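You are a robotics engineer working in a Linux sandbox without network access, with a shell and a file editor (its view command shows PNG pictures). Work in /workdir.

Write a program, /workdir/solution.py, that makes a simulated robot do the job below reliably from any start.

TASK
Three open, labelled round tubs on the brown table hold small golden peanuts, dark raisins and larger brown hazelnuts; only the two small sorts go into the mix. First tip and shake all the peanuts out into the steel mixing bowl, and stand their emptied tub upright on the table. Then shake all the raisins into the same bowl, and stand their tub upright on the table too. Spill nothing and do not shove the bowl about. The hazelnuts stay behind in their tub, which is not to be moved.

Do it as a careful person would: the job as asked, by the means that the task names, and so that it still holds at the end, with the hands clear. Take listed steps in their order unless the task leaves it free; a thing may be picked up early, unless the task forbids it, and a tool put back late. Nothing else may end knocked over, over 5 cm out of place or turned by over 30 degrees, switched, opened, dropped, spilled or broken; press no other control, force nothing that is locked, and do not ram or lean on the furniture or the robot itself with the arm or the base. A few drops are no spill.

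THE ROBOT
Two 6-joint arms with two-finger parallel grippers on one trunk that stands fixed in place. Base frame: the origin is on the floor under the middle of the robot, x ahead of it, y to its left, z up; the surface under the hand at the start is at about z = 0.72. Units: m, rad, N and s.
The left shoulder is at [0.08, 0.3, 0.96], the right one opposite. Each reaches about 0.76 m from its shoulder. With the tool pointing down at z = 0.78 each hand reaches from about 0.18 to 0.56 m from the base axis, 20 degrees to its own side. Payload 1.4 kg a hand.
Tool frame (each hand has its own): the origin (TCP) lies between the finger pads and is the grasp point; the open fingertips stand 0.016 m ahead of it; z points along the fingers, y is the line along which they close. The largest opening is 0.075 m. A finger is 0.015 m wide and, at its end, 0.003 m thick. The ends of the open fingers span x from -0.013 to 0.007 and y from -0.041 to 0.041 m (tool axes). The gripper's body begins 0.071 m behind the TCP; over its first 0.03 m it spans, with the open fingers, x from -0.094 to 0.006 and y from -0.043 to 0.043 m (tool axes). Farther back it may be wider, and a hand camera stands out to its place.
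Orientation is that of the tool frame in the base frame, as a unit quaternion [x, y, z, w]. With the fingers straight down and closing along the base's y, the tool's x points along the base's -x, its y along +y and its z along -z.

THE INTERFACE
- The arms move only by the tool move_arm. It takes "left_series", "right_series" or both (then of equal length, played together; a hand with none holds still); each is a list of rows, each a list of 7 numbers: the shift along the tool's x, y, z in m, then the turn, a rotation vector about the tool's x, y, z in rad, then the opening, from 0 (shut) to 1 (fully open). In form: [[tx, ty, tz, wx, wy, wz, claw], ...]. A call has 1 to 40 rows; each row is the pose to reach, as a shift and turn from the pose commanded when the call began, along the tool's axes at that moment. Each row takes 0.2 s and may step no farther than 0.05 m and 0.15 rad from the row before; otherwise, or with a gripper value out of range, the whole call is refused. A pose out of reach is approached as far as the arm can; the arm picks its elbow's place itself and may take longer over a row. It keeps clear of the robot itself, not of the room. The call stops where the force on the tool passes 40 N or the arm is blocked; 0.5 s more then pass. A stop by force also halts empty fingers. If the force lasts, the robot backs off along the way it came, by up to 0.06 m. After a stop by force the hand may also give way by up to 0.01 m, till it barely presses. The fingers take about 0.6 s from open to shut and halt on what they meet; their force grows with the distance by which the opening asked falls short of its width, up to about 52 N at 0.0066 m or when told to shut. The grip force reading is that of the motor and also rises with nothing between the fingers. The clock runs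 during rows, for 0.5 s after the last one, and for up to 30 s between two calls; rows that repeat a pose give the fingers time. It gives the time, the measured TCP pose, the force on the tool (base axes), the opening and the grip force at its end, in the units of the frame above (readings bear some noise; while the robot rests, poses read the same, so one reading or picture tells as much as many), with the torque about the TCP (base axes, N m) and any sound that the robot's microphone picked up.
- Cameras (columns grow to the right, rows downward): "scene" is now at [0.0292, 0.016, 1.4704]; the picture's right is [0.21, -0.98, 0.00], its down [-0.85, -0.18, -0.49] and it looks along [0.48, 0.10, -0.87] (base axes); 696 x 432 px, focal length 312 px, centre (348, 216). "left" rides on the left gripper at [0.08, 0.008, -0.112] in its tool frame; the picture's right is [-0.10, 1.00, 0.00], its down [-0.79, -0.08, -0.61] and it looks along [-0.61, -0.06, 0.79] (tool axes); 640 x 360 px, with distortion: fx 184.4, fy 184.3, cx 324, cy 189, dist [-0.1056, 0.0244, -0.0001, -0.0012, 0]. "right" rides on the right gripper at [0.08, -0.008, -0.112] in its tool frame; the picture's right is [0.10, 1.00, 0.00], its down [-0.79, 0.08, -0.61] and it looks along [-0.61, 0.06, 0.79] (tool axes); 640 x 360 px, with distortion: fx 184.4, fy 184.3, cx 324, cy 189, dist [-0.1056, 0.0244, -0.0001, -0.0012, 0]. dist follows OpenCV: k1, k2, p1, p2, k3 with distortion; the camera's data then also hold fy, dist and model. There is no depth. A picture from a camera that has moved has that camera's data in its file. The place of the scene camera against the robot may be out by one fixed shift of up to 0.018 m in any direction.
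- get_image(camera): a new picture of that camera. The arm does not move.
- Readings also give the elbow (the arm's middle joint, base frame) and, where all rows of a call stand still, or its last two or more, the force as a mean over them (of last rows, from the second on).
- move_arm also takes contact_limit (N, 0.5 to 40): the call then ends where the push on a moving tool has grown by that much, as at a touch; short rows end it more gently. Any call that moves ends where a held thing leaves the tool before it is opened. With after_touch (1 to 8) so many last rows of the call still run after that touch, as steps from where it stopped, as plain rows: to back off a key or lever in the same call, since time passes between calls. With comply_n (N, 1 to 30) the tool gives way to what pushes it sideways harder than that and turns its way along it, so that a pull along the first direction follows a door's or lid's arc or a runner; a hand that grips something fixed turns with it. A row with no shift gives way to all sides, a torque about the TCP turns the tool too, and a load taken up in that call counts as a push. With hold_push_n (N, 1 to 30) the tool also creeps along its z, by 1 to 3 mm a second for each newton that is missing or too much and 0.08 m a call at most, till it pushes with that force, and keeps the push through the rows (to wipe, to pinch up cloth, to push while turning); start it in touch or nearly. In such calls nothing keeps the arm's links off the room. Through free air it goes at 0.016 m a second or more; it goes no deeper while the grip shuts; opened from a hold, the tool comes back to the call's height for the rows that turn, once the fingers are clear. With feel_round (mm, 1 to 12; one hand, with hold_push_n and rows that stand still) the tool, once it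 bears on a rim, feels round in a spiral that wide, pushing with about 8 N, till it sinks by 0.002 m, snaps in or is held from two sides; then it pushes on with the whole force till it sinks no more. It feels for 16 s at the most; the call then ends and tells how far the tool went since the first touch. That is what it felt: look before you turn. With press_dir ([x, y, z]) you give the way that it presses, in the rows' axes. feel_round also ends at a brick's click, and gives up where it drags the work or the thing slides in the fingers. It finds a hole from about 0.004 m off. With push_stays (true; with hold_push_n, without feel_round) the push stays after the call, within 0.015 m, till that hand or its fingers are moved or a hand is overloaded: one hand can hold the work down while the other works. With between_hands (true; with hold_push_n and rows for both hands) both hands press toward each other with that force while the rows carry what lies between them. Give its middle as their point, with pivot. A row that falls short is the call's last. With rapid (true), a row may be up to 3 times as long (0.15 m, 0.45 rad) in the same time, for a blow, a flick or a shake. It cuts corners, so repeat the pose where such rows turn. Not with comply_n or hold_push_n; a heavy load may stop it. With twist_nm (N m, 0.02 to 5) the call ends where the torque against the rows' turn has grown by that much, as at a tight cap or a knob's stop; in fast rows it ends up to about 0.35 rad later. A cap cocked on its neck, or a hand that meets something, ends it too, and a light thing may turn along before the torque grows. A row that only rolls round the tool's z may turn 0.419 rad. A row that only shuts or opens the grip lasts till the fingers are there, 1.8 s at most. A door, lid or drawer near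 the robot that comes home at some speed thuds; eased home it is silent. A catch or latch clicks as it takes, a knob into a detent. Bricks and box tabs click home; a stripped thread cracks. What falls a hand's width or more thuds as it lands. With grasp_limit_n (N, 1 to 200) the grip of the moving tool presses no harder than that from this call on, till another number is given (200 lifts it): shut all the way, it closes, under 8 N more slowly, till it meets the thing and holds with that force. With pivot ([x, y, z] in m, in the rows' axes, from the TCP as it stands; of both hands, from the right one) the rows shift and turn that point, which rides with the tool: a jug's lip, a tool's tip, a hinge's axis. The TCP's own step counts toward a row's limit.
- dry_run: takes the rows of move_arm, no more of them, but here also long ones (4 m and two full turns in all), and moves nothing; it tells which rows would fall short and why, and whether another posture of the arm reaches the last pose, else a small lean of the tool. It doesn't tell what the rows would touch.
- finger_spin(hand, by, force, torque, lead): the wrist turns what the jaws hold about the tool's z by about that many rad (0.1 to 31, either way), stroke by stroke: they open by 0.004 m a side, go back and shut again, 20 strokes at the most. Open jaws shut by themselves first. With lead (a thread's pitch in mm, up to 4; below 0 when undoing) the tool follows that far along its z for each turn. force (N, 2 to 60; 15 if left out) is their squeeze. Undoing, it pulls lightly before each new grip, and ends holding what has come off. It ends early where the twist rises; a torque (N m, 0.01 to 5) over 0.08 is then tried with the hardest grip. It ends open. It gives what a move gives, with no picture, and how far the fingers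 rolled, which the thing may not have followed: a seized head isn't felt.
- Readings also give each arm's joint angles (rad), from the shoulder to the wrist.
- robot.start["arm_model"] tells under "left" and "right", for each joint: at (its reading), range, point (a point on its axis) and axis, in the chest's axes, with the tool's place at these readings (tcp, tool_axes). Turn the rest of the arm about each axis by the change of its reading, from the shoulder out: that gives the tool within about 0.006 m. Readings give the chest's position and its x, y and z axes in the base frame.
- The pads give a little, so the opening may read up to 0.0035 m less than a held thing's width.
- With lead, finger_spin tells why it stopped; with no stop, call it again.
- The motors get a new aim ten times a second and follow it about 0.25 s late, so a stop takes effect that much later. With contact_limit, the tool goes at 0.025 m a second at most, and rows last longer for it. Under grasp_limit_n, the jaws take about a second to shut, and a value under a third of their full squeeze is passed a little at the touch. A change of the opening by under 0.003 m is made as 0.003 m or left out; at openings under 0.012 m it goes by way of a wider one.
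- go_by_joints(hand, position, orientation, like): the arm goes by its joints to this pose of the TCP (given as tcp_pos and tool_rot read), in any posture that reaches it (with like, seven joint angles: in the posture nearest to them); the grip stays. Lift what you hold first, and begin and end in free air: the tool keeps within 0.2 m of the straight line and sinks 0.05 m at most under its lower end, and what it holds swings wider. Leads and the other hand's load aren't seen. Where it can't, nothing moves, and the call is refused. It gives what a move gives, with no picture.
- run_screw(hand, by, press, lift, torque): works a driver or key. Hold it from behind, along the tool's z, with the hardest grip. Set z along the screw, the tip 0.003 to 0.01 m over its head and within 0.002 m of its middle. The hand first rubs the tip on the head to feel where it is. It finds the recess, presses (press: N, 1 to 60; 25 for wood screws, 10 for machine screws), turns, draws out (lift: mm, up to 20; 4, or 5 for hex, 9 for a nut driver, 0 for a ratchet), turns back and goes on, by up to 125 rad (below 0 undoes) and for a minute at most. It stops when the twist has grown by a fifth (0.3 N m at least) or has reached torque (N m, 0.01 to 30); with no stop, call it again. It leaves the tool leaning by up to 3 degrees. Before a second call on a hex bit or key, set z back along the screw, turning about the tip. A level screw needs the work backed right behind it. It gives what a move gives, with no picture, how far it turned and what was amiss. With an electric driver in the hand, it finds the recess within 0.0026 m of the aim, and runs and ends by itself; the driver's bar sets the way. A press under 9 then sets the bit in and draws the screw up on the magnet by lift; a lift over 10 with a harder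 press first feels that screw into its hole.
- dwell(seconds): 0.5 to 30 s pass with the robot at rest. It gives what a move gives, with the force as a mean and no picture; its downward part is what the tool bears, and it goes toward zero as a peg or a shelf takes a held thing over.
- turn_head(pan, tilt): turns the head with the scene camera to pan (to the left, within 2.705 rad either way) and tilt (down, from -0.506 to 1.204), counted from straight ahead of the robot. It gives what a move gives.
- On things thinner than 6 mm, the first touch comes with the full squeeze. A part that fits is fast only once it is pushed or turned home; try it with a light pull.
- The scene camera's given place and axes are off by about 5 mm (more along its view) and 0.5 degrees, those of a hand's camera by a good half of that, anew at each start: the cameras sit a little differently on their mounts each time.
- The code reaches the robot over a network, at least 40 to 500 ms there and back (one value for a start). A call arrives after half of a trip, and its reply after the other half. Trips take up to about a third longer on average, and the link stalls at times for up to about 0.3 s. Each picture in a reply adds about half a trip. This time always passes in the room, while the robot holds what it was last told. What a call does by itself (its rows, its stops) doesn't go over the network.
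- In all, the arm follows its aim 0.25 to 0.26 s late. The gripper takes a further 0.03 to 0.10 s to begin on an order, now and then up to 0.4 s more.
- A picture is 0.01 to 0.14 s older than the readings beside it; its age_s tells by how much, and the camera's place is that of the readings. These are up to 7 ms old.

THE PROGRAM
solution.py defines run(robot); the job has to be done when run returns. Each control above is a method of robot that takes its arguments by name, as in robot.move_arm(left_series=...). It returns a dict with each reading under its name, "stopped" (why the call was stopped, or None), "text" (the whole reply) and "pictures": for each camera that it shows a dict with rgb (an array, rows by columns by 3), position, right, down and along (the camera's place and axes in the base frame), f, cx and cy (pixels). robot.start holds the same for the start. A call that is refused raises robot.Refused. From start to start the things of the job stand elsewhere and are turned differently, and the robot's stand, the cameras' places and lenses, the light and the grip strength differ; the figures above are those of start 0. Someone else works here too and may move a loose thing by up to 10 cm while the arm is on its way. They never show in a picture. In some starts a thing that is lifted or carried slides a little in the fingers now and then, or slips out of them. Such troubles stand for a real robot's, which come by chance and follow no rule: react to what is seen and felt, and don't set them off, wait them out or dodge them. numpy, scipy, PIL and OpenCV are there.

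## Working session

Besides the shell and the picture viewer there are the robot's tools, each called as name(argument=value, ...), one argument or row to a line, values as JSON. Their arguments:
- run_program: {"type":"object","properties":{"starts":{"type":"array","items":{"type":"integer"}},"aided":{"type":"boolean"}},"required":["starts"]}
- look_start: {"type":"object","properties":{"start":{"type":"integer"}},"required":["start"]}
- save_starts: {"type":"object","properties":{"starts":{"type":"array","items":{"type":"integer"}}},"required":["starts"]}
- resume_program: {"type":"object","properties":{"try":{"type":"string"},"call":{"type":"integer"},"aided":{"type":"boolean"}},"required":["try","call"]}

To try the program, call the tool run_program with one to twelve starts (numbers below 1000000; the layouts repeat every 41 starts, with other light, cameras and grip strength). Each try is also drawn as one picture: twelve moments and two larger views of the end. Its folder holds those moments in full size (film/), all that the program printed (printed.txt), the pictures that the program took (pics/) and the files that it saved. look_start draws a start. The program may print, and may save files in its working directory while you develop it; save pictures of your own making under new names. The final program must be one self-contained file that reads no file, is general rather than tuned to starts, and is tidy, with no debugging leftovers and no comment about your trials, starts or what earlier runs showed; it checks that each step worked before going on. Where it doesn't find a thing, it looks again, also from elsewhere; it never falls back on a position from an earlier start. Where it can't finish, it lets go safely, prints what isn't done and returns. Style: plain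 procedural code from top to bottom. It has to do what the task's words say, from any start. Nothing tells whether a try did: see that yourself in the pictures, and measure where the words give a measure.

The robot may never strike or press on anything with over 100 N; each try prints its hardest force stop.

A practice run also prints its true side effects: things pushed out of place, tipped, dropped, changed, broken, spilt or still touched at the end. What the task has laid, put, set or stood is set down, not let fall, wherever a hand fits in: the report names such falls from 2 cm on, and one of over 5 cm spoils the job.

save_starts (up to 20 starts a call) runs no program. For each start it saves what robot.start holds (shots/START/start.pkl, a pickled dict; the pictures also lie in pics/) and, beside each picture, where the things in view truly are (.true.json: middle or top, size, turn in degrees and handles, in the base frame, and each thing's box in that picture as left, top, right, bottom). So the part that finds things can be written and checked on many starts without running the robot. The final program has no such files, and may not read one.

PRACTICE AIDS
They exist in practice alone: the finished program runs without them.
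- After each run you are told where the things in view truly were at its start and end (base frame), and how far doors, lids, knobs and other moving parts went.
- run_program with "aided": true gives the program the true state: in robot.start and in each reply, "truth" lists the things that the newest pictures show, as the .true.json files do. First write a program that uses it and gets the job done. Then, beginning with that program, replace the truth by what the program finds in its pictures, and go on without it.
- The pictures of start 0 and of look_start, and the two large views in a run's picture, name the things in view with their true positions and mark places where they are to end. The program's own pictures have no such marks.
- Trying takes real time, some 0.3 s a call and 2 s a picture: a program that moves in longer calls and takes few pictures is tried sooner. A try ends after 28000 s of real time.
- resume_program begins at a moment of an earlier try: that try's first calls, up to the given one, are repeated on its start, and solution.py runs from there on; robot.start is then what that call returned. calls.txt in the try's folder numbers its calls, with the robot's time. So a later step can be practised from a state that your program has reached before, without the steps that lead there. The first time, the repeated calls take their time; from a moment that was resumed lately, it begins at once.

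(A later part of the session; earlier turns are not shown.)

View /workdir/dev/m1.png

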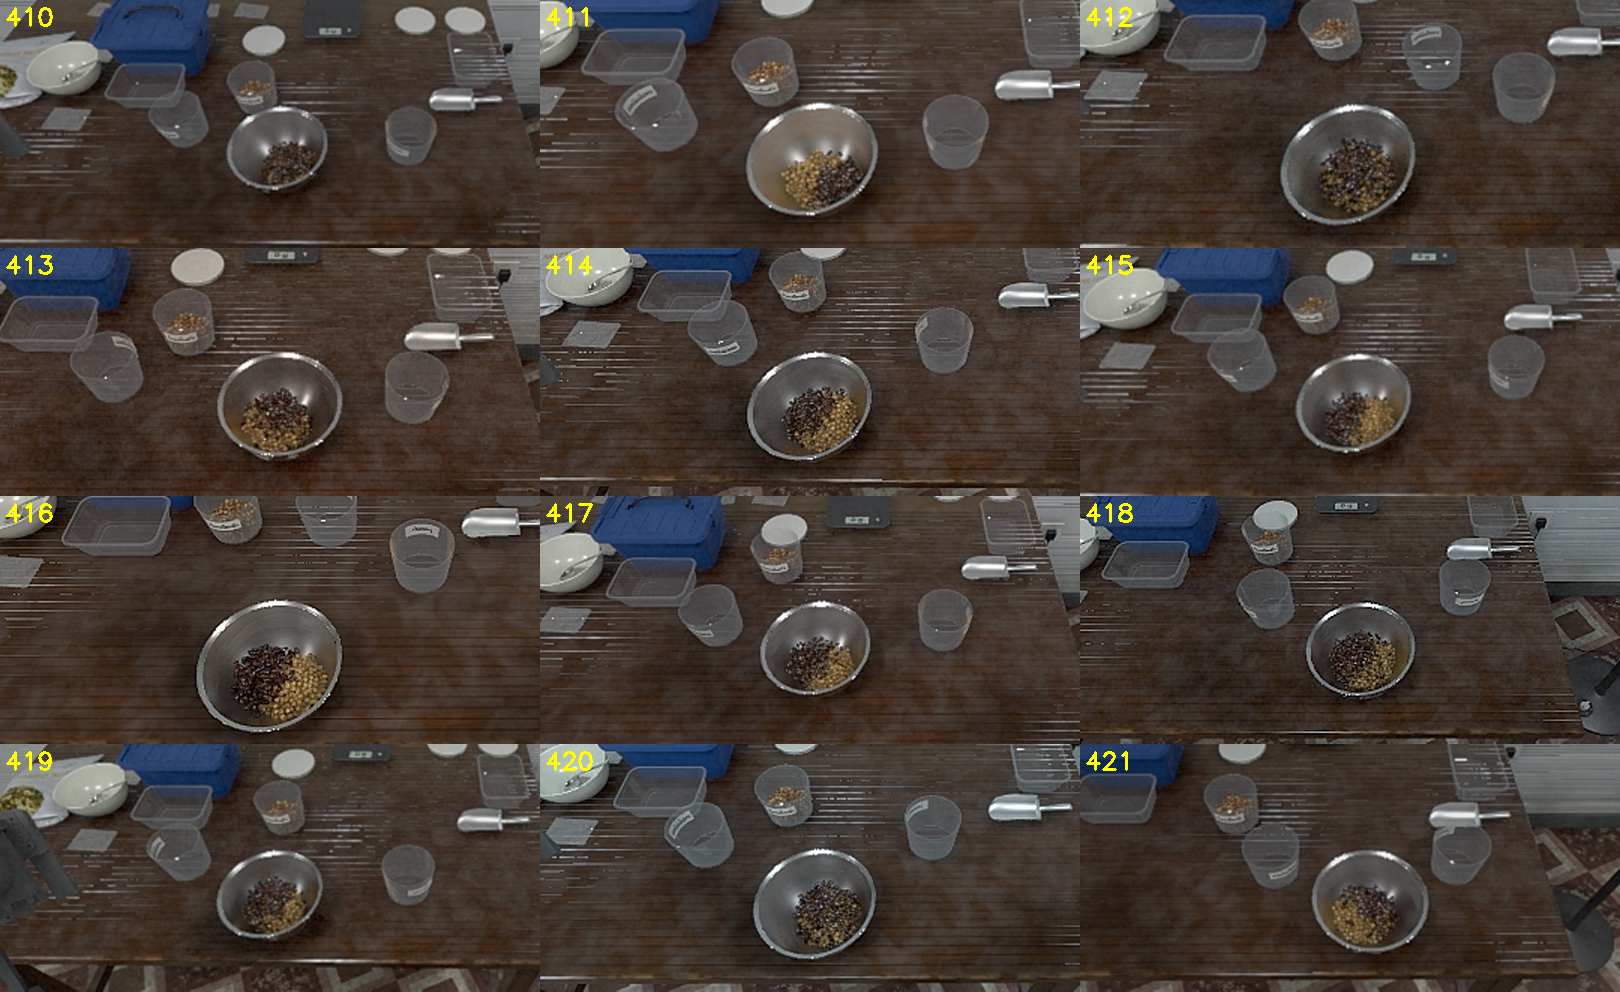

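run_program(
  starts=[422,423,424,425,426,427,428,429,430,431,432,433],
)

```text
start 422: the program ran to its end; ended at 290 s after 159 calls; force stops 0; side effects: none; picture: runs/032_start422/film.png
truly, at the start (base frame, m): tub of peanuts middle [0.711, -0.114, 0.764], turned 75.0 degrees; steel mixing bowl middle [0.524, 0.192, 0.77], turned 140.0 degrees; brown table top [0.728, 0.33, 0.72], turned -90.0 degrees; tub of raisins middle [0.754, 0.086, 0.764], turned 44.0 degrees; flour scoop middle [0.72, -0.282, 0.736], turned -90.0 degrees; tub of hazelnuts middle [0.73, 0.238, 0.764], turned -90.0 degrees; clear tub middle [0.7, 0.539, 0.747], turned -90.0 degrees
truly, at the end (base frame, m): tub of peanuts middle [0.523, -0.033, 0.764], turned 111.0 degrees; steel mixing bowl middle [0.524, 0.192, 0.77], turned 140.0 degrees; brown table top [0.728, 0.33, 0.72], turned -90.0 degrees; tub of raisins middle [0.555, 0.483, 0.764], turned 138.0 degrees
truly, parts that move: kitchen scale tare button slides from 0 (shut) to 2 (open) mm: -0 at the start, -0 to -0 on the way, -0 at the end; right box latch turns from 0 (shut) to 80 (open) degrees: 0 at the start, 0 to 0 on the way, 0 at the end; storage box handle turns from 0 (shut) to 180 (open) degrees: -0 at the start, -0 to -0 on the way, -0 at the end; left box latch turns from 0 (shut) to 80 (open) degrees: 0 at the start, 0 to 0 on the way, 0 at the end

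start 423: the program ran to its end; ended at 246 s after 122 calls; force stops 0; side effects: none; picture: runs/032_start423/film.png
truly, at the start (base frame, m): tub of peanuts middle [0.619, -0.073, 0.764], turned 144.0 degrees; steel mixing bowl middle [0.424, 0.172, 0.77], turned -74.0 degrees; brown table top [0.728, 0.33, 0.72], turned -90.0 degrees; tub of raisins middle [0.695, 0.101, 0.764], turned 119.0 degrees; tub of hazelnuts middle [0.678, 0.27, 0.764], turned -90.0 degrees; flour scoop middle [0.668, -0.25, 0.736], turned -90.0 degrees; clear tub middle [0.7, 0.539, 0.747], turned -90.0 degrees; clear tub middle [0.798, -0.28, 0.747], turned 0.0 degrees
truly, at the end (base frame, m): tub of peanuts middle [0.565, -0.054, 0.764], turned 151.0 degrees; steel mixing bowl middle [0.424, 0.172, 0.77], turned -74.0 degrees; brown table top [0.728, 0.33, 0.72], turned -90.0 degrees; tub of raisins middle [0.583, 0.423, 0.764], turned -175.0 degrees
truly, parts that move: right box latch turns from 0 (shut) to 80 (open) degrees: 0 at the start, 0 to 0 on the way, 0 at the end; kitchen scale tare button slides from 0 (shut) to 2 (open) mm: -0 at the start, -0 to -0 on the way, -0 at the end; storage box handle turns from 0 (shut) to 180 (open) degrees: -0 at the start, -0 to -0 on the way, -0 at the end; left box latch turns from 0 (shut) to 80 (open) degrees: 0 at the start, 0 to 0 on the way, 0 at the end

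start 424: the program ran to its end; ended at 220 s after 119 calls; force stops 0; side effects: none; picture: runs/032_start424/film.png
truly, at the start (base frame, m): tub of peanuts middle [0.609, -0.076, 0.764], turned -13.0 degrees; steel mixing bowl middle [0.477, 0.241, 0.77], turned -4.0 degrees; brown table top [0.778, 0.33, 0.72], turned -90.0 degrees; tub of raisins middle [0.768, 0.014, 0.764], turned 40.0 degrees; tub of hazelnuts middle [0.78, 0.327, 0.764], turned -90.0 degrees; flour scoop middle [0.77, -0.193, 0.736], turned -90.0 degrees
truly, at the end (base frame, m): tub of peanuts middle [0.54, -0.047, 0.764], turned -42.0 degrees; steel mixing bowl middle [0.477, 0.241, 0.77], turned -4.0 degrees; brown table top [0.778, 0.33, 0.72], turned -90.0 degrees; tub of raisins middle [0.563, 0.54, 0.764], turned 148.0 degrees
truly, parts that move: right box latch turns from 0 (shut) to 80 (open) degrees: 0 at the start, 0 to 0 on the way, 0 at the end; storage box handle turns from 0 (shut) to 180 (open) degrees: -0 at the start, -0 to -0 on the way, -0 at the end; left box latch turns from 0 (shut) to 80 (open) degrees: 0 at the start, 0 to 0 on the way, 0 at the end

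start 425: the program ran to its end; ended at 321 s after 166 calls; force stops 0; side effects: none; picture: runs/032_start425/film.png
truly, at the start (base frame, m): tub of peanuts middle [0.601, -0.13, 0.764], turned -90.0 degrees; steel mixing bowl middle [0.41, -0.034, 0.77], turned -10.0 degrees; brown table top [0.728, 0.28, 0.72], turned -90.0 degrees; tub of raisins middle [0.629, 0.004, 0.764], turned -77.0 degrees; flour scoop middle [0.674, -0.3, 0.736], turned -90.0 degrees; tub of hazelnuts middle [0.684, 0.22, 0.764], turned -90.0 degrees; clear tub middle [0.7, 0.489, 0.747], turned -90.0 degrees; clear tub middle [0.804, -0.33, 0.747], turned 0.0 degrees
truly, at the end (base frame, m): tub of peanuts middle [0.514, -0.28, 0.764], turned -103.0 degrees; steel mixing bowl middle [0.41, -0.034, 0.77], turned -10.0 degrees; brown table top [0.728, 0.28, 0.72], turned -90.0 degrees; tub of raisins middle [0.536, 0.303, 0.764], turned -113.0 degrees
truly, parts that move: kitchen scale tare button slides from 0 (shut) to 2 (open) mm: -0 at the start, -0 to -0 on the way, -0 at the end; right box latch turns from 0 (shut) to 80 (open) degrees: 0 at the start, 0 to 0 on the way, 0 at the end; storage box handle turns from 0 (shut) to 180 (open) degrees: -0 at the start, -0 to -0 on the way, -0 at the end; left box latch turns from 0 (shut) to 80 (open) degrees: 0 at the start, 0 to 0 on the way, 0 at the end
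Starting over: the bowl is not where it was seen

start 426: the program ran to its end; ended at 225 s after 109 calls; force stops 0; side effects: none; picture: runs/032_start426/film.png
truly, at the start (base frame, m): tub of peanuts middle [0.214, -0.441, 0.764], turned -20.0 degrees; steel mixing bowl middle [0.287, -0.212, 0.77], turned -55.0 degrees; brown table top [0.712, -0.246, 0.72], turned -135.0 degrees; tub of raisins middle [0.542, -0.395, 0.764], turned 78.0 degrees; flour scoop middle [0.255, -0.608, 0.736], turned -135.0 degrees; tub of hazelnuts middle [0.629, -0.247, 0.764], turned -135.0 degrees; clear tub middle [0.325, -0.721, 0.747], turned -45.0 degrees
truly, at the end (base frame, m): tub of peanuts middle [0.345, -0.436, 0.764], turned -13.0 degrees; steel mixing bowl middle [0.287, -0.212, 0.77], turned -54.0 degrees; brown table top [0.712, -0.246, 0.72], turned -135.0 degrees; tub of raisins middle [0.51, -0.403, 0.764], turned 143.0 degrees; flour scoop middle [0.255, -0.608, 0.736], turned -135.0 degrees; clear tub middle [0.325, -0.721, 0.747], turned -45.0 degrees
truly, parts that move: kitchen scale tare button slides from 0 (shut) to 2 (open) mm: -0 at the start, -0 to -0 on the way, -0 at the end; right box latch turns from 0 (shut) to 80 (open) degrees: 0 at the start, 0 to 0 on the way, 0 at the end

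start 427: the program ran to its end; ended at 326 s after 187 calls; force stops 0; side effects: none; picture: runs/032_start427/film.png
truly, at the start (base frame, m): tub of peanuts middle [0.511, -0.098, 0.764], turned 170.0 degrees; steel mixing bowl middle [0.383, 0.196, 0.77], turned 77.0 degrees; brown table top [0.678, 0.38, 0.72], turned -90.0 degrees; tub of raisins middle [0.646, 0.063, 0.764], turned 44.0 degrees; tub of hazelnuts middle [0.643, 0.32, 0.764], turned -90.0 degrees; flour scoop middle [0.633, -0.2, 0.736], turned -90.0 degrees; clear tub middle [0.763, -0.23, 0.747], turned 0.0 degrees; clear tub middle [0.651, 0.589, 0.747], turned -90.0 degrees; right box latch middle [0.801, 0.464, 0.835], turned to 0.0 degrees (shut 0.0, open 80.0)
truly, at the end (base frame, m): tub of peanuts middle [0.502, -0.035, 0.764], turned -166.0 degrees; steel mixing bowl middle [0.383, 0.196, 0.77], turned 77.0 degrees; brown table top [0.678, 0.38, 0.72], turned -90.0 degrees; tub of raisins middle [0.521, 0.463, 0.764], turned 137.0 degrees
truly, parts that move: right box latch turns from 0 (shut) to 80 (open) degrees: 0 at the start, 0 to 0 on the way, 0 at the end; kitchen scale tare button slides from 0 (shut) to 2 (open) mm: -0 at the start, -0 to -0 on the way, -0 at the end; storage box handle turns from 0 (shut) to 180 (open) degrees: -0 at the start, -0 to -0 on the way, -0 at the end; left box latch turns from 0 (shut) to 80 (open) degrees: 0 at the start, 0 to 0 on the way, 0 at the end
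Starting over: the tub is not in the fingers
Starting over: the tub is not in the fingers

start 428: the program ran to its end; ended at 273 s after 128 calls; force stops 0; side effects: none; picture: runs/032_start428/film.png
truly, at the start (base frame, m): tub of peanuts middle [0.458, -0.13, 0.764], turned 113.0 degrees; steel mixing bowl middle [0.44, 0.085, 0.77], turned -92.0 degrees; brown table top [0.728, 0.28, 0.72], turned -90.0 degrees; tub of raisins middle [0.719, -0.053, 0.764], turned 98.0 degrees; flour scoop middle [0.658, -0.3, 0.736], turned -90.0 degrees; tub of hazelnuts middle [0.668, 0.22, 0.764], turned -90.0 degrees; clear tub middle [0.7, 0.489, 0.747], turned -90.0 degrees; clear tub middle [0.788, -0.33, 0.747], turned 0.0 degrees
truly, at the end (base frame, m): tub of peanuts middle [0.529, 0.304, 0.764], turned 175.0 degrees; steel mixing bowl middle [0.44, 0.085, 0.77], turned -92.0 degrees; brown table top [0.728, 0.28, 0.72], turned -90.0 degrees; tub of raisins middle [0.636, -0.079, 0.764], turned 133.0 degrees
truly, parts that move: right box latch turns from 0 (shut) to 80 (open) degrees: 0 at the start, 0 to 0 on the way, 0 at the end; storage box handle turns from 0 (shut) to 180 (open) degrees: -0 at the start, -0 to -0 on the way, -0 at the end; kitchen scale tare button slides from 0 (shut) to 2 (open) mm: -0 at the start, -0 to -0 on the way, -0 at the end
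Starting over: the tub is not where it was seen

start 429: the program ran to its end; ended at 229 s after 123 calls; force stops 0; side effects: none; picture: runs/032_start429/film.png
truly, at the start (base frame, m): tub of peanuts middle [0.621, -0.13, 0.764], turned -169.0 degrees; steel mixing bowl middle [0.526, 0.233, 0.77], turned -40.0 degrees; brown table top [0.778, 0.33, 0.72], turned -90.0 degrees; tub of raisins middle [0.761, 0.097, 0.764], turned -160.0 degrees; tub of hazelnuts middle [0.78, 0.321, 0.764], turned -90.0 degrees; flour scoop middle [0.77, -0.199, 0.736], turned -90.0 degrees; clear tub middle [0.75, 0.539, 0.747], turned -90.0 degrees
truly, at the end (base frame, m): tub of peanuts middle [0.566, -0.024, 0.764], turned -141.0 degrees; steel mixing bowl middle [0.526, 0.233, 0.77], turned -40.0 degrees; brown table top [0.778, 0.33, 0.72], turned -90.0 degrees; tub of raisins middle [0.568, 0.48, 0.764], turned -80.0 degrees
truly, parts that move: right box latch turns from 0 (shut) to 80 (open) degrees: 0 at the start, 0 to 0 on the way, 0 at the end; kitchen scale tare button slides from 0 (shut) to 2 (open) mm: -0 at the start, -0 to -0 on the way, -0 at the end; storage box handle turns from 0 (shut) to 180 (open) degrees: -0 at the start, -0 to -0 on the way, -0 at the end; left box latch turns from 0 (shut) to 80 (open) degrees: 0 at the start, 0 to 0 on the way, 0 at the end

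start 430: the program ran to its end; ended at 291 s after 142 calls; force stops 0; side effects: none; picture: runs/032_start430/film.png
truly, at the start (base frame, m): tub of peanuts middle [0.441, -0.182, 0.764], turned 151.0 degrees; steel mixing bowl middle [0.402, 0.184, 0.77], turned -120.0 degrees; brown table top [0.678, 0.33, 0.72], turned -90.0 degrees; tub of raisins middle [0.65, 0.11, 0.764], turned -152.0 degrees; tub of hazelnuts middle [0.628, 0.27, 0.764], turned -90.0 degrees; flour scoop middle [0.618, -0.25, 0.736], turned -90.0 degrees; clear tub middle [0.651, 0.539, 0.747], turned -90.0 degrees; clear tub middle [0.748, -0.28, 0.747], turned 0.0 degrees; right box latch middle [0.801, 0.414, 0.835], turned to 0.0 degrees (shut 0.0, open 80.0)
truly, at the end (base frame, m): tub of peanuts middle [0.533, -0.06, 0.764], turned -172.0 degrees; steel mixing bowl middle [0.402, 0.184, 0.77], turned -120.0 degrees; brown table top [0.678, 0.33, 0.72], turned -90.0 degrees; tub of raisins middle [0.647, 0.098, 0.764], turned -153.0 degrees
truly, parts that move: right box latch turns from 0 (shut) to 80 (open) degrees: 0 at the start, 0 to 0 on the way, 0 at the end; kitchen scale tare button slides from 0 (shut) to 2 (open) mm: -0 at the start, -0 to -0 on the way, -0 at the end
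Starting over: the fingers have missed the tub's wall

start 431: the program ran to its end; ended at 235 s after 115 calls; force stops 0; side effects: none; picture: runs/032_start431/film.png
truly, at the start (base frame, m): tub of peanuts middle [0.56, -0.136, 0.764], turned -90.0 degrees; steel mixing bowl middle [0.418, 0.112, 0.77], turned 149.0 degrees; brown table top [0.728, 0.28, 0.72], turned -90.0 degrees; tub of raisins middle [0.685, 0.089, 0.764], turned -86.0 degrees; flour scoop middle [0.687, -0.3, 0.736], turned -90.0 degrees; tub of hazelnuts middle [0.697, 0.22, 0.764], turned -90.0 degrees; clear tub middle [0.7, 0.489, 0.747], turned -90.0 degrees; clear tub middle [0.817, -0.33, 0.747], turned 0.0 degrees
truly, at the end (base frame, m): tub of peanuts middle [0.56, -0.149, 0.764], turned -55.0 degrees; steel mixing bowl middle [0.418, 0.112, 0.77], turned 149.0 degrees; brown table top [0.728, 0.28, 0.72], turned -90.0 degrees; tub of raisins middle [0.55, 0.336, 0.764], turned -40.0 degrees
truly, parts that move: kitchen scale tare button slides from 0 (shut) to 2 (open) mm: -0 at the start, -0 to -0 on the way, -0 at the end; right box latch turns from 0 (shut) to 80 (open) degrees: 0 at the start, 0 to 0 on the way, 0 at the end; storage box handle turns from 0 (shut) to 180 (open) degrees: -0 at the start, -0 to -0 on the way, -0 at the end; left box latch turns from 0 (shut) to 80 (open) degrees: 0 at the start, 0 to 0 on the way, 0 at the end

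start 432: the program ran to its end; ended at 228 s after 122 calls; force stops 0; side effects: none; picture: runs/032_start432/film.png
truly, at the start (base frame, m): tub of peanuts middle [0.703, 0.04, 0.764], turned -1.0 degrees; steel mixing bowl middle [0.488, 0.2, 0.77], turned 160.0 degrees; brown table top [0.778, 0.38, 0.72], turned -90.0 degrees; tub of raisins middle [0.727, 0.173, 0.764], turned -12.0 degrees; tub of hazelnuts middle [0.78, 0.393, 0.764], turned -90.0 degrees; flour scoop middle [0.77, -0.127, 0.736], turned -90.0 degrees
truly, at the end (base frame, m): tub of peanuts middle [0.586, 0.004, 0.764], turned 43.0 degrees; steel mixing bowl middle [0.488, 0.2, 0.77], turned 160.0 degrees; brown table top [0.778, 0.38, 0.72], turned -90.0 degrees; tub of raisins middle [0.592, 0.456, 0.764], turned 37.0 degrees
truly, parts that move: kitchen scale tare button slides from 0 (shut) to 2 (open) mm: -0 at the start, -0 to -0 on the way, -0 at the end; right box latch turns from 0 (shut) to 80 (open) degrees: 0 at the start, 0 to 0 on the way, 0 at the end; storage box handle turns from 0 (shut) to 180 (open) degrees: -0 at the start, -0 to -0 on the way, -0 at the end; left box latch turns from 0 (shut) to 80 (open) degrees: 0 at the start, 0 to 0 on the way, 0 at the end

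start 433: the program ran to its end; ended at 218 s after 115 calls; force stops 0; side effects: none; picture: runs/032_start433/film.png
truly, at the start (base frame, m): tub of peanuts middle [0.546, -0.193, 0.764], turned -89.0 degrees; steel mixing bowl middle [0.398, 0.142, 0.77], turned -148.0 degrees; brown table top [0.678, 0.28, 0.72], turned -90.0 degrees; tub of raisins middle [0.669, 0.049, 0.764], turned -53.0 degrees; flour scoop middle [0.703, -0.3, 0.736], turned -90.0 degrees; clear tub middle [0.651, 0.489, 0.747], turned -90.0 degrees; tub of hazelnuts middle [0.713, 0.22, 0.764], turned -90.0 degrees; right box latch middle [0.801, 0.364, 0.835], turned to 0.0 degrees (shut 0.0, open 80.0)
truly, at the end (base frame, m): tub of peanuts middle [0.557, -0.115, 0.764], turned -34.0 degrees; steel mixing bowl middle [0.398, 0.142, 0.77], turned -148.0 degrees; brown table top [0.678, 0.28, 0.72], turned -90.0 degrees; tub of raisins middle [0.566, 0.348, 0.764], turned -4.0 degrees
truly, parts that move: right box latch turns from 0 (shut) to 80 (open) degrees: 0 at the start, 0 to 0 on the way, 0 at the end; kitchen scale tare button slides from 0 (shut) to 2 (open) mm: -0 at the start, -0 to -0 on the way, -0 at the end; storage box handle turns from 0 (shut) to 180 (open) degrees: -0 at the start, -0 to -0 on the way, -0 at the end; left box latch turns from 0 (shut) to 80 (open) degrees: 0 at the start, 0 to 0 on the way, 0 at the end
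```

```bash
cd /workdir && python3 dev/t_end.py 032 0 12 && cp dev/m0.png dev/m1.png && python3 dev/t_stray.py 031,032 6
```

```text
5
```

View /workdir/dev/m1.png

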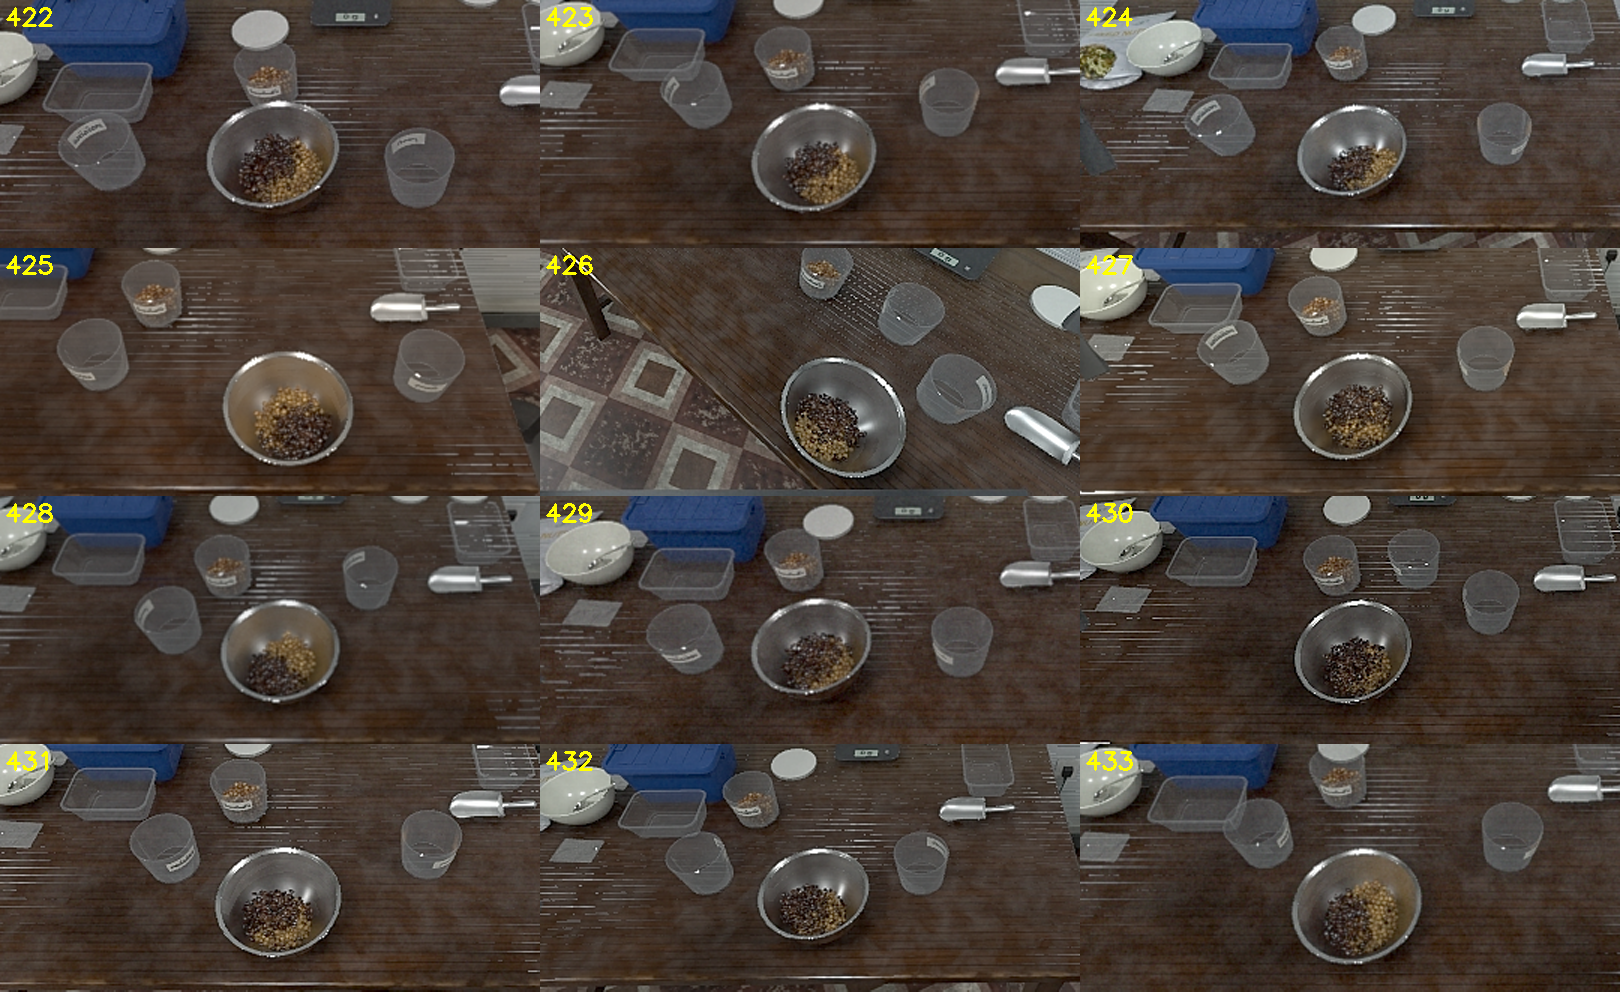

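View /workdir/dev/m0.png

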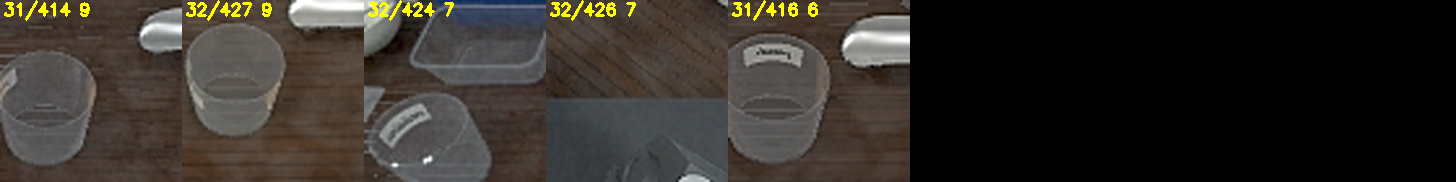

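```bash
cd /workdir && wc -l solution.py && cmp solution.py dev_v5/solution.py; ls runs | tail -5
```

```text
1112 solution.py
032_start429
032_start430
032_start431
032_start432
032_start433
```

run_program(
  starts=[434,435,436,437,438,439,440,441,442,443,444,445],
)

```text
start 434: the program ran to its end; ended at 352 s after 168 calls; force stops 0; side effects: none; picture: runs/033_start434/film.png
truly, at the start (base frame, m): tub of peanuts middle [0.777, 0.041, 0.764], turned -4.0 degrees; steel mixing bowl middle [0.491, 0.102, 0.77], turned 143.0 degrees; brown table top [0.778, 0.38, 0.72], turned -90.0 degrees; tub of raisins middle [0.766, 0.193, 0.764], turned -122.0 degrees; tub of hazelnuts middle [0.78, 0.377, 0.764], turned -90.0 degrees; flour scoop middle [0.77, -0.143, 0.736], turned -90.0 degrees
truly, at the end (base frame, m): tub of peanuts middle [0.543, 0.395, 0.764], turned 6.0 degrees; steel mixing bowl middle [0.48, 0.099, 0.77], turned 144.0 degrees; brown table top [0.778, 0.38, 0.72], turned -90.0 degrees; tub of raisins middle [0.649, 0.298, 0.764], turned -82.0 degrees
truly, parts that move: right box latch turns from 0 (shut) to 80 (open) degrees: 0 at the start, 0 to 0 on the way, 0 at the end; storage box handle turns from 0 (shut) to 180 (open) degrees: -0 at the start, -0 to -0 on the way, -0 at the end; kitchen scale tare button slides from 0 (shut) to 2 (open) mm: -0 at the start, -0 to -0 on the way, -0 at the end
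Starting over: the tub is not where it was seen
Starting over: the fingers hold only the brim

start 435: the program ran to its end; ended at 216 s after 117 calls; force stops 0; side effects: none; picture: runs/033_start435/film.png
truly, at the start (base frame, m): tub of peanuts middle [0.611, -0.065, 0.764], turned -169.0 degrees; steel mixing bowl middle [0.397, 0.045, 0.77], turned 115.0 degrees; brown table top [0.678, 0.38, 0.72], turned -90.0 degrees; tub of raisins middle [0.745, 0.144, 0.764], turned -61.0 degrees; tub of hazelnuts middle [0.727, 0.32, 0.764], turned -90.0 degrees; flour scoop middle [0.717, -0.2, 0.736], turned -90.0 degrees; clear tub middle [0.651, 0.589, 0.747], turned -90.0 degrees; right box latch middle [0.801, 0.464, 0.835], turned to 0.0 degrees (shut 0.0, open 80.0)
truly, at the end (base frame, m): tub of peanuts middle [0.604, -0.086, 0.764], turned -169.0 degrees; steel mixing bowl middle [0.397, 0.045, 0.77], turned 116.0 degrees; brown table top [0.678, 0.38, 0.72], turned -90.0 degrees; tub of raisins middle [0.555, 0.236, 0.764], turned -137.0 degrees
truly, parts that move: right box latch turns from 0 (shut) to 80 (open) degrees: 0 at the start, 0 to 0 on the way, 0 at the end; kitchen scale tare button slides from 0 (shut) to 2 (open) mm: -0 at the start, -0 to -0 on the way, -0 at the end; storage box handle turns from 0 (shut) to 180 (open) degrees: -0 at the start, -0 to -0 on the way, -0 at the end

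start 436: the program ran to its end; ended at 439 s after 246 calls; force stops 0; side effects: none; picture: runs/033_start436/film.png
truly, at the start (base frame, m): tub of peanuts middle [0.709, -0.07, 0.764], turned -39.0 degrees; steel mixing bowl middle [0.547, -0.189, 0.77], turned 41.0 degrees; brown table top [0.564, 0.253, 0.72], turned -45.0 degrees; tub of raisins middle [0.74, 0.157, 0.764], turned -62.0 degrees; clear tub middle [0.397, 0.381, 0.747], turned -45.0 degrees; storage box lid middle [0.503, 0.488, 0.843], turned -45.0 degrees; right box latch middle [0.592, 0.399, 0.835], turned to 0.0 degrees (shut 0.0, open 80.0); tub of hazelnuts middle [0.583, 0.238, 0.764], turned -45.0 degrees; storage box middle [0.503, 0.488, 0.78], turned -45.0 degrees; storage box handle middle [0.523, 0.507, 0.849], turned to -0.0 degrees (shut 0.0, open 180.0); left box latch middle [0.415, 0.576, 0.835], turned to 0.0 degrees (shut 0.0, open 80.0); spoon middle [0.3, 0.542, 0.769], turned 139.0 degrees; bowl middle [0.276, 0.564, 0.756], turned -45.0 degrees; hazelnuts tub lid middle [0.721, 0.354, 0.724], turned -45.0 degrees; small zip bag middle [0.383, 0.64, 0.722]; small zip bag middle [0.376, 0.648, 0.725]
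truly, at the end (base frame, m): tub of peanuts middle [0.419, 0.146, 0.764], turned 28.0 degrees; steel mixing bowl middle [0.547, -0.189, 0.77], turned 41.0 degrees; brown table top [0.564, 0.253, 0.72], turned -45.0 degrees; tub of raisins middle [0.585, 0.012, 0.764], turned -121.0 degrees; left box latch middle [0.415, 0.576, 0.835], turned to 0.0 degrees (shut 0.0, open 80.0); storage box lid middle [0.503, 0.488, 0.843], turned -45.0 degrees; storage box handle middle [0.523, 0.507, 0.849], turned to -0.0 degrees (shut 0.0, open 180.0); spoon middle [0.3, 0.542, 0.769], turned 139.0 degrees; bowl middle [0.276, 0.564, 0.756], turned -45.0 degrees; clear tub middle [0.397, 0.381, 0.747], turned -45.0 degrees; small zip bag middle [0.204, 0.464, 0.722]; storage box middle [0.503, 0.488, 0.78], turned -45.0 degrees; right box latch middle [0.592, 0.399, 0.835], turned to 0.0 degrees (shut 0.0, open 80.0); small zip bag middle [0.376, 0.648, 0.725]; small zip bag middle [0.383, 0.64, 0.722]; nut pouch middle [0.181, 0.721, 0.736]
truly, parts that move: right box latch turns from 0 (shut) to 80 (open) degrees: 0 at the start, 0 to 0 on the way, 0 at the end; storage box handle turns from 0 (shut) to 180 (open) degrees: -0 at the start, -0 to -0 on the way, -0 at the end; left box latch turns from 0 (shut) to 80 (open) degrees: 0 at the start, 0 to 0 on the way, 0 at the end; kitchen scale tare button slides from 0 (shut) to 2 (open) mm: -0 at the start, -0 to -0 on the way, -0 at the end
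Starting over: the tub is not where it was seen
Starting over: the tub is not where it was seen
Starting over: the tub is not where it was seen

start 437: the program ran to its end; ended at 386 s after 178 calls; force stops 0; side effects: none; picture: runs/033_start437/film.png
truly, at the start (base frame, m): tub of peanuts middle [0.55, -0.125, 0.764], turned -45.0 degrees; steel mixing bowl middle [0.437, 0.215, 0.77], turned 65.0 degrees; brown table top [0.728, 0.33, 0.72], turned -90.0 degrees; tub of raisins middle [0.668, 0.126, 0.764], turned -133.0 degrees; tub of hazelnuts middle [0.687, 0.27, 0.764], turned -90.0 degrees; flour scoop middle [0.677, -0.25, 0.736], turned -90.0 degrees; clear tub middle [0.7, 0.539, 0.747], turned -90.0 degrees; clear tub middle [0.807, -0.28, 0.747], turned 0.0 degrees
truly, at the end (base frame, m): tub of peanuts middle [0.528, -0.07, 0.764], turned -27.0 degrees; steel mixing bowl middle [0.437, 0.215, 0.77], turned 66.0 degrees; brown table top [0.728, 0.33, 0.72], turned -90.0 degrees; tub of raisins middle [0.513, 0.518, 0.764], turned -18.0 degrees
truly, parts that move: right box latch turns from 0 (shut) to 80 (open) degrees: 0 at the start, 0 to 0 on the way, 0 at the end; kitchen scale tare button slides from 0 (shut) to 2 (open) mm: -0 at the start, -0 to -0 on the way, -0 at the end; storage box handle turns from 0 (shut) to 180 (open) degrees: -0 at the start, -0 to -0 on the way, -0 at the end; left box latch turns from 0 (shut) to 80 (open) degrees: 0 at the start, 0 to 0 on the way, 0 at the end
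Starting over: the tub is not where it was seen
Starting over: the bowl is not where it was seen

start 438: the program ran to its end; ended at 215 s after 109 calls; force stops 0; side effects: none; picture: runs/033_start438/film.png
truly, at the start (base frame, m): tub of peanuts middle [0.578, -0.18, 0.764], turned 177.0 degrees; steel mixing bowl middle [0.432, 0.161, 0.77], turned -100.0 degrees; brown table top [0.728, 0.33, 0.72], turned -90.0 degrees; tub of raisins middle [0.694, 0.129, 0.764], turned -26.0 degrees; tub of hazelnuts middle [0.688, 0.27, 0.764], turned -90.0 degrees; flour scoop middle [0.678, -0.25, 0.736], turned -90.0 degrees; clear tub middle [0.7, 0.539, 0.747], turned -90.0 degrees; clear tub middle [0.808, -0.28, 0.747], turned 0.0 degrees
truly, at the end (base frame, m): tub of peanuts middle [0.594, -0.176, 0.764], turned -148.0 degrees; steel mixing bowl middle [0.432, 0.161, 0.77], turned -100.0 degrees; brown table top [0.728, 0.33, 0.72], turned -90.0 degrees; tub of raisins middle [0.568, 0.419, 0.764], turned 40.0 degrees
truly, parts that move: right box latch turns from 0 (shut) to 80 (open) degrees: 0 at the start, 0 to 0 on the way, 0 at the end; kitchen scale tare button slides from 0 (shut) to 2 (open) mm: -0 at the start, -0 to -0 on the way, -0 at the end; storage box handle turns from 0 (shut) to 180 (open) degrees: -0 at the start, -0 to -0 on the way, -0 at the end; left box latch turns from 0 (shut) to 80 (open) degrees: 0 at the start, 0 to 0 on the way, 0 at the end

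start 439: the program ran to its end; ended at 232 s after 118 calls; force stops 0; side effects: none; picture: runs/033_start439/film.png
truly, at the start (base frame, m): tub of peanuts middle [0.499, -0.092, 0.764], turned 46.0 degrees; steel mixing bowl middle [0.396, 0.237, 0.77], turned 170.0 degrees; brown table top [0.678, 0.33, 0.72], turned -90.0 degrees; tub of raisins middle [0.655, 0.183, 0.764], turned -46.0 degrees; tub of hazelnuts middle [0.68, 0.326, 0.764], turned -90.0 degrees; flour scoop middle [0.67, -0.194, 0.736], turned -90.0 degrees; clear tub middle [0.651, 0.539, 0.747], turned -90.0 degrees; right box latch middle [0.801, 0.414, 0.835], turned to 0.0 degrees (shut 0.0, open 80.0); clear tub middle [0.8, -0.224, 0.747], turned 0.0 degrees
truly, at the end (base frame, m): tub of peanuts middle [0.51, -0.099, 0.764], turned 47.0 degrees; steel mixing bowl middle [0.396, 0.237, 0.77], turned 170.0 degrees; brown table top [0.678, 0.33, 0.72], turned -90.0 degrees; tub of raisins middle [0.612, 0.068, 0.764], turned -65.0 degrees
truly, parts that move: right box latch turns from 0 (shut) to 80 (open) degrees: 0 at the start, 0 to 0 on the way, 0 at the end; storage box handle turns from 0 (shut) to 180 (open) degrees: -0 at the start, -0 to -0 on the way, -0 at the end; kitchen scale tare button slides from 0 (shut) to 2 (open) mm: -0 at the start, -0 to -0 on the way, -0 at the end

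start 440: the program ran to its end; ended at 232 s after 116 calls; force stops 0; side effects: none; picture: runs/033_start440/film.png
truly, at the start (base frame, m): tub of peanuts middle [0.597, -0.061, 0.764], turned -90.0 degrees; steel mixing bowl middle [0.397, 0.091, 0.77], turned -24.0 degrees; brown table top [0.678, 0.38, 0.72], turned -90.0 degrees; tub of raisins middle [0.737, 0.023, 0.764], turned 95.0 degrees; tub of hazelnuts middle [0.68, 0.288, 0.764], turned -90.0 degrees; flour scoop middle [0.67, -0.232, 0.736], turned -90.0 degrees; clear tub middle [0.651, 0.589, 0.747], turned -90.0 degrees; clear tub middle [0.8, -0.262, 0.747], turned 0.0 degrees; right box latch middle [0.801, 0.464, 0.835], turned to 0.0 degrees (shut 0.0, open 80.0)
truly, at the end (base frame, m): tub of peanuts middle [0.545, -0.154, 0.764], turned -122.0 degrees; steel mixing bowl middle [0.397, 0.091, 0.77], turned -24.0 degrees; brown table top [0.678, 0.38, 0.72], turned -90.0 degrees; tub of raisins middle [0.669, 0.088, 0.764], turned 108.0 degrees
truly, parts that move: right box latch turns from 0 (shut) to 80 (open) degrees: 0 at the start, 0 to 0 on the way, 0 at the end; kitchen scale tare button slides from 0 (shut) to 2 (open) mm: -0 at the start, -0 to -0 on the way, -0 at the end

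start 441: the program ran to its end; ended at 207 s after 111 calls; force stops 0; side effects: none; picture: runs/033_start441/film.png
truly, at the start (base frame, m): tub of peanuts middle [0.578, -0.025, 0.764], turned -169.0 degrees; steel mixing bowl middle [0.494, 0.212, 0.77], turned -109.0 degrees; brown table top [0.728, 0.33, 0.72], turned -90.0 degrees; tub of raisins middle [0.765, 0.138, 0.764], turned 87.0 degrees; flour scoop middle [0.773, -0.25, 0.736], turned -90.0 degrees; tub of hazelnuts middle [0.783, 0.27, 0.764], turned -90.0 degrees; clear tub middle [0.7, 0.539, 0.747], turned -90.0 degrees
truly, at the end (base frame, m): tub of peanuts middle [0.579, -0.028, 0.764], turned -166.0 degrees; steel mixing bowl middle [0.494, 0.212, 0.77], turned -109.0 degrees; brown table top [0.728, 0.33, 0.72], turned -90.0 degrees; tub of raisins middle [0.558, 0.493, 0.764], turned 155.0 degrees
truly, parts that move: right box latch turns from 0 (shut) to 80 (open) degrees: 0 at the start, 0 to 0 on the way, 0 at the end; storage box handle turns from 0 (shut) to 180 (open) degrees: -0 at the start, -0 to -0 on the way, -0 at the end; left box latch turns from 0 (shut) to 80 (open) degrees: 0 at the start, 0 to 0 on the way, 0 at the end

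start 442: the program ran to its end; ended at 308 s after 159 calls; force stops 0; side effects: none; picture: runs/033_start442/film.png
truly, at the start (base frame, m): tub of peanuts middle [0.611, -0.163, 0.764], turned 170.0 degrees; steel mixing bowl middle [0.477, 0.019, 0.77], turned 86.0 degrees; brown table top [0.778, 0.33, 0.72], turned -90.0 degrees; tub of raisins middle [0.765, 0.08, 0.764], turned -55.0 degrees; tub of hazelnuts middle [0.748, 0.27, 0.764], turned -90.0 degrees; flour scoop middle [0.738, -0.25, 0.736], turned -90.0 degrees; clear tub middle [0.75, 0.539, 0.747], turned -90.0 degrees
truly, at the end (base frame, m): tub of peanuts middle [0.582, -0.235, 0.764], turned 103.0 degrees; steel mixing bowl middle [0.477, 0.019, 0.77], turned 86.0 degrees; brown table top [0.778, 0.33, 0.72], turned -90.0 degrees; tub of raisins middle [0.585, 0.216, 0.764], turned -94.0 degrees
truly, parts that move: right box latch turns from 0 (shut) to 80 (open) degrees: 0 at the start, 0 to 0 on the way, 0 at the end; kitchen scale tare button slides from 0 (shut) to 2 (open) mm: -0 at the start, -0 to -0 on the way, -0 at the end; storage box handle turns from 0 (shut) to 180 (open) degrees: -0 at the start, -0 to -0 on the way, -0 at the end
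Starting over: the fingers hold only the brim

start 443: the program ran to its end; ended at 216 s after 115 calls; force stops 0; side effects: none; picture: runs/033_start443/film.png
truly, at the start (base frame, m): tub of peanuts middle [0.292, -0.54, 0.764], turned -171.0 degrees; steel mixing bowl middle [0.408, -0.309, 0.77], turned 124.0 degrees; brown table top [0.748, -0.281, 0.72], turned -135.0 degrees; tub of raisins middle [0.6, -0.537, 0.764], turned 21.0 degrees; flour scoop middle [0.306, -0.712, 0.736], turned -135.0 degrees; clear tub middle [0.377, -0.825, 0.747], turned -45.0 degrees
truly, at the end (base frame, m): tub of peanuts middle [0.304, -0.54, 0.764], turned -160.0 degrees; steel mixing bowl middle [0.408, -0.309, 0.77], turned 124.0 degrees; brown table top [0.748, -0.281, 0.72], turned -135.0 degrees; tub of raisins middle [0.584, -0.539, 0.764], turned 55.0 degrees; flour scoop middle [0.306, -0.712, 0.736], turned -135.0 degrees
truly, parts that move: right box latch turns from 0 (shut) to 80 (open) degrees: 0 at the start, 0 to 0 on the way, 0 at the end; kitchen scale tare button slides from 0 (shut) to 2 (open) mm: -0 at the start, -0 to -0 on the way, -0 at the end

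start 444: the program ran to its end; ended at 208 s after 107 calls; force stops 0; side effects: none; picture: runs/033_start444/film.png
truly, at the start (base frame, m): tub of peanuts middle [0.462, -0.031, 0.764], turned 90.0 degrees; steel mixing bowl middle [0.356, 0.174, 0.77], turned -119.0 degrees; brown table top [0.678, 0.33, 0.72], turned -90.0 degrees; tub of raisins middle [0.64, 0.119, 0.764], turned 69.0 degrees; tub of hazelnuts middle [0.68, 0.324, 0.764], turned -90.0 degrees; flour scoop middle [0.67, -0.196, 0.736], turned -90.0 degrees; clear tub middle [0.651, 0.539, 0.747], turned -90.0 degrees; right box latch middle [0.801, 0.414, 0.835], turned to 0.0 degrees (shut 0.0, open 80.0); clear tub middle [0.8, -0.226, 0.747], turned 0.0 degrees
truly, at the end (base frame, m): tub of peanuts middle [0.456, -0.132, 0.764], turned 42.0 degrees; steel mixing bowl middle [0.356, 0.174, 0.77], turned -119.0 degrees; tub of raisins middle [0.636, 0.124, 0.764], turned 63.0 degrees
truly, parts that move: right box latch turns from 0 (shut) to 80 (open) degrees: 0 at the start, 0 to 0 on the way, 0 at the end; kitchen scale tare button slides from 0 (shut) to 2 (open) mm: -0 at the start, -0 to -0 on the way, -0 at the end

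start 445: the program ran to its end; ended at 228 s after 116 calls; force stops 0; side effects: none; picture: runs/033_start445/film.png
truly, at the start (base frame, m): tub of peanuts middle [0.419, -0.156, 0.764], turned 164.0 degrees; steel mixing bowl middle [0.446, 0.16, 0.77], turned 91.0 degrees; brown table top [0.678, 0.33, 0.72], turned -90.0 degrees; tub of raisins middle [0.646, 0.083, 0.764], turned 39.0 degrees; tub of hazelnuts middle [0.615, 0.27, 0.764], turned -90.0 degrees; flour scoop middle [0.605, -0.25, 0.736], turned -90.0 degrees; clear tub middle [0.735, -0.28, 0.747], turned 0.0 degrees; clear tub middle [0.651, 0.539, 0.747], turned -90.0 degrees; right box latch middle [0.801, 0.414, 0.835], turned to 0.0 degrees (shut 0.0, open 80.0)
truly, at the end (base frame, m): tub of peanuts middle [0.433, -0.152, 0.764], turned -152.0 degrees; steel mixing bowl middle [0.446, 0.16, 0.77], turned 91.0 degrees; brown table top [0.678, 0.33, 0.72], turned -90.0 degrees; tub of raisins middle [0.59, -0.037, 0.764], turned 8.0 degrees
truly, parts that move: right box latch turns from 0 (shut) to 80 (open) degrees: 0 at the start, 0 to 0 on the way, 0 at the end; kitchen scale tare button slides from 0 (shut) to 2 (open) mm: -0 at the start, -0 to -0 on the way, -0 at the end
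```

```bash
cd /workdir && python3 dev/t_end.py 033 0 12 && cp dev/m0.png dev/m1.png && python3 dev/t_stray.py 033 8; ls -la dev/m0.png dev/m1.png; cat runs/033_start434/printed.txt; echo ---; cat runs/033_start436/printed.txt
```

```text
1
-rw-r--r-- 1 agent agent   41295 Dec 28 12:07 dev/m0.png
-rw-r--r-- 1 agent agent 2468258 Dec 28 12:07 dev/m1.png
Starting over: the tub is not where it was seen
Starting over: the fingers hold only the brim
---
Starting over: the tub is not where it was seen
Starting over: the tub is not where it was seen
Starting over: the tub is not where it was seen
```

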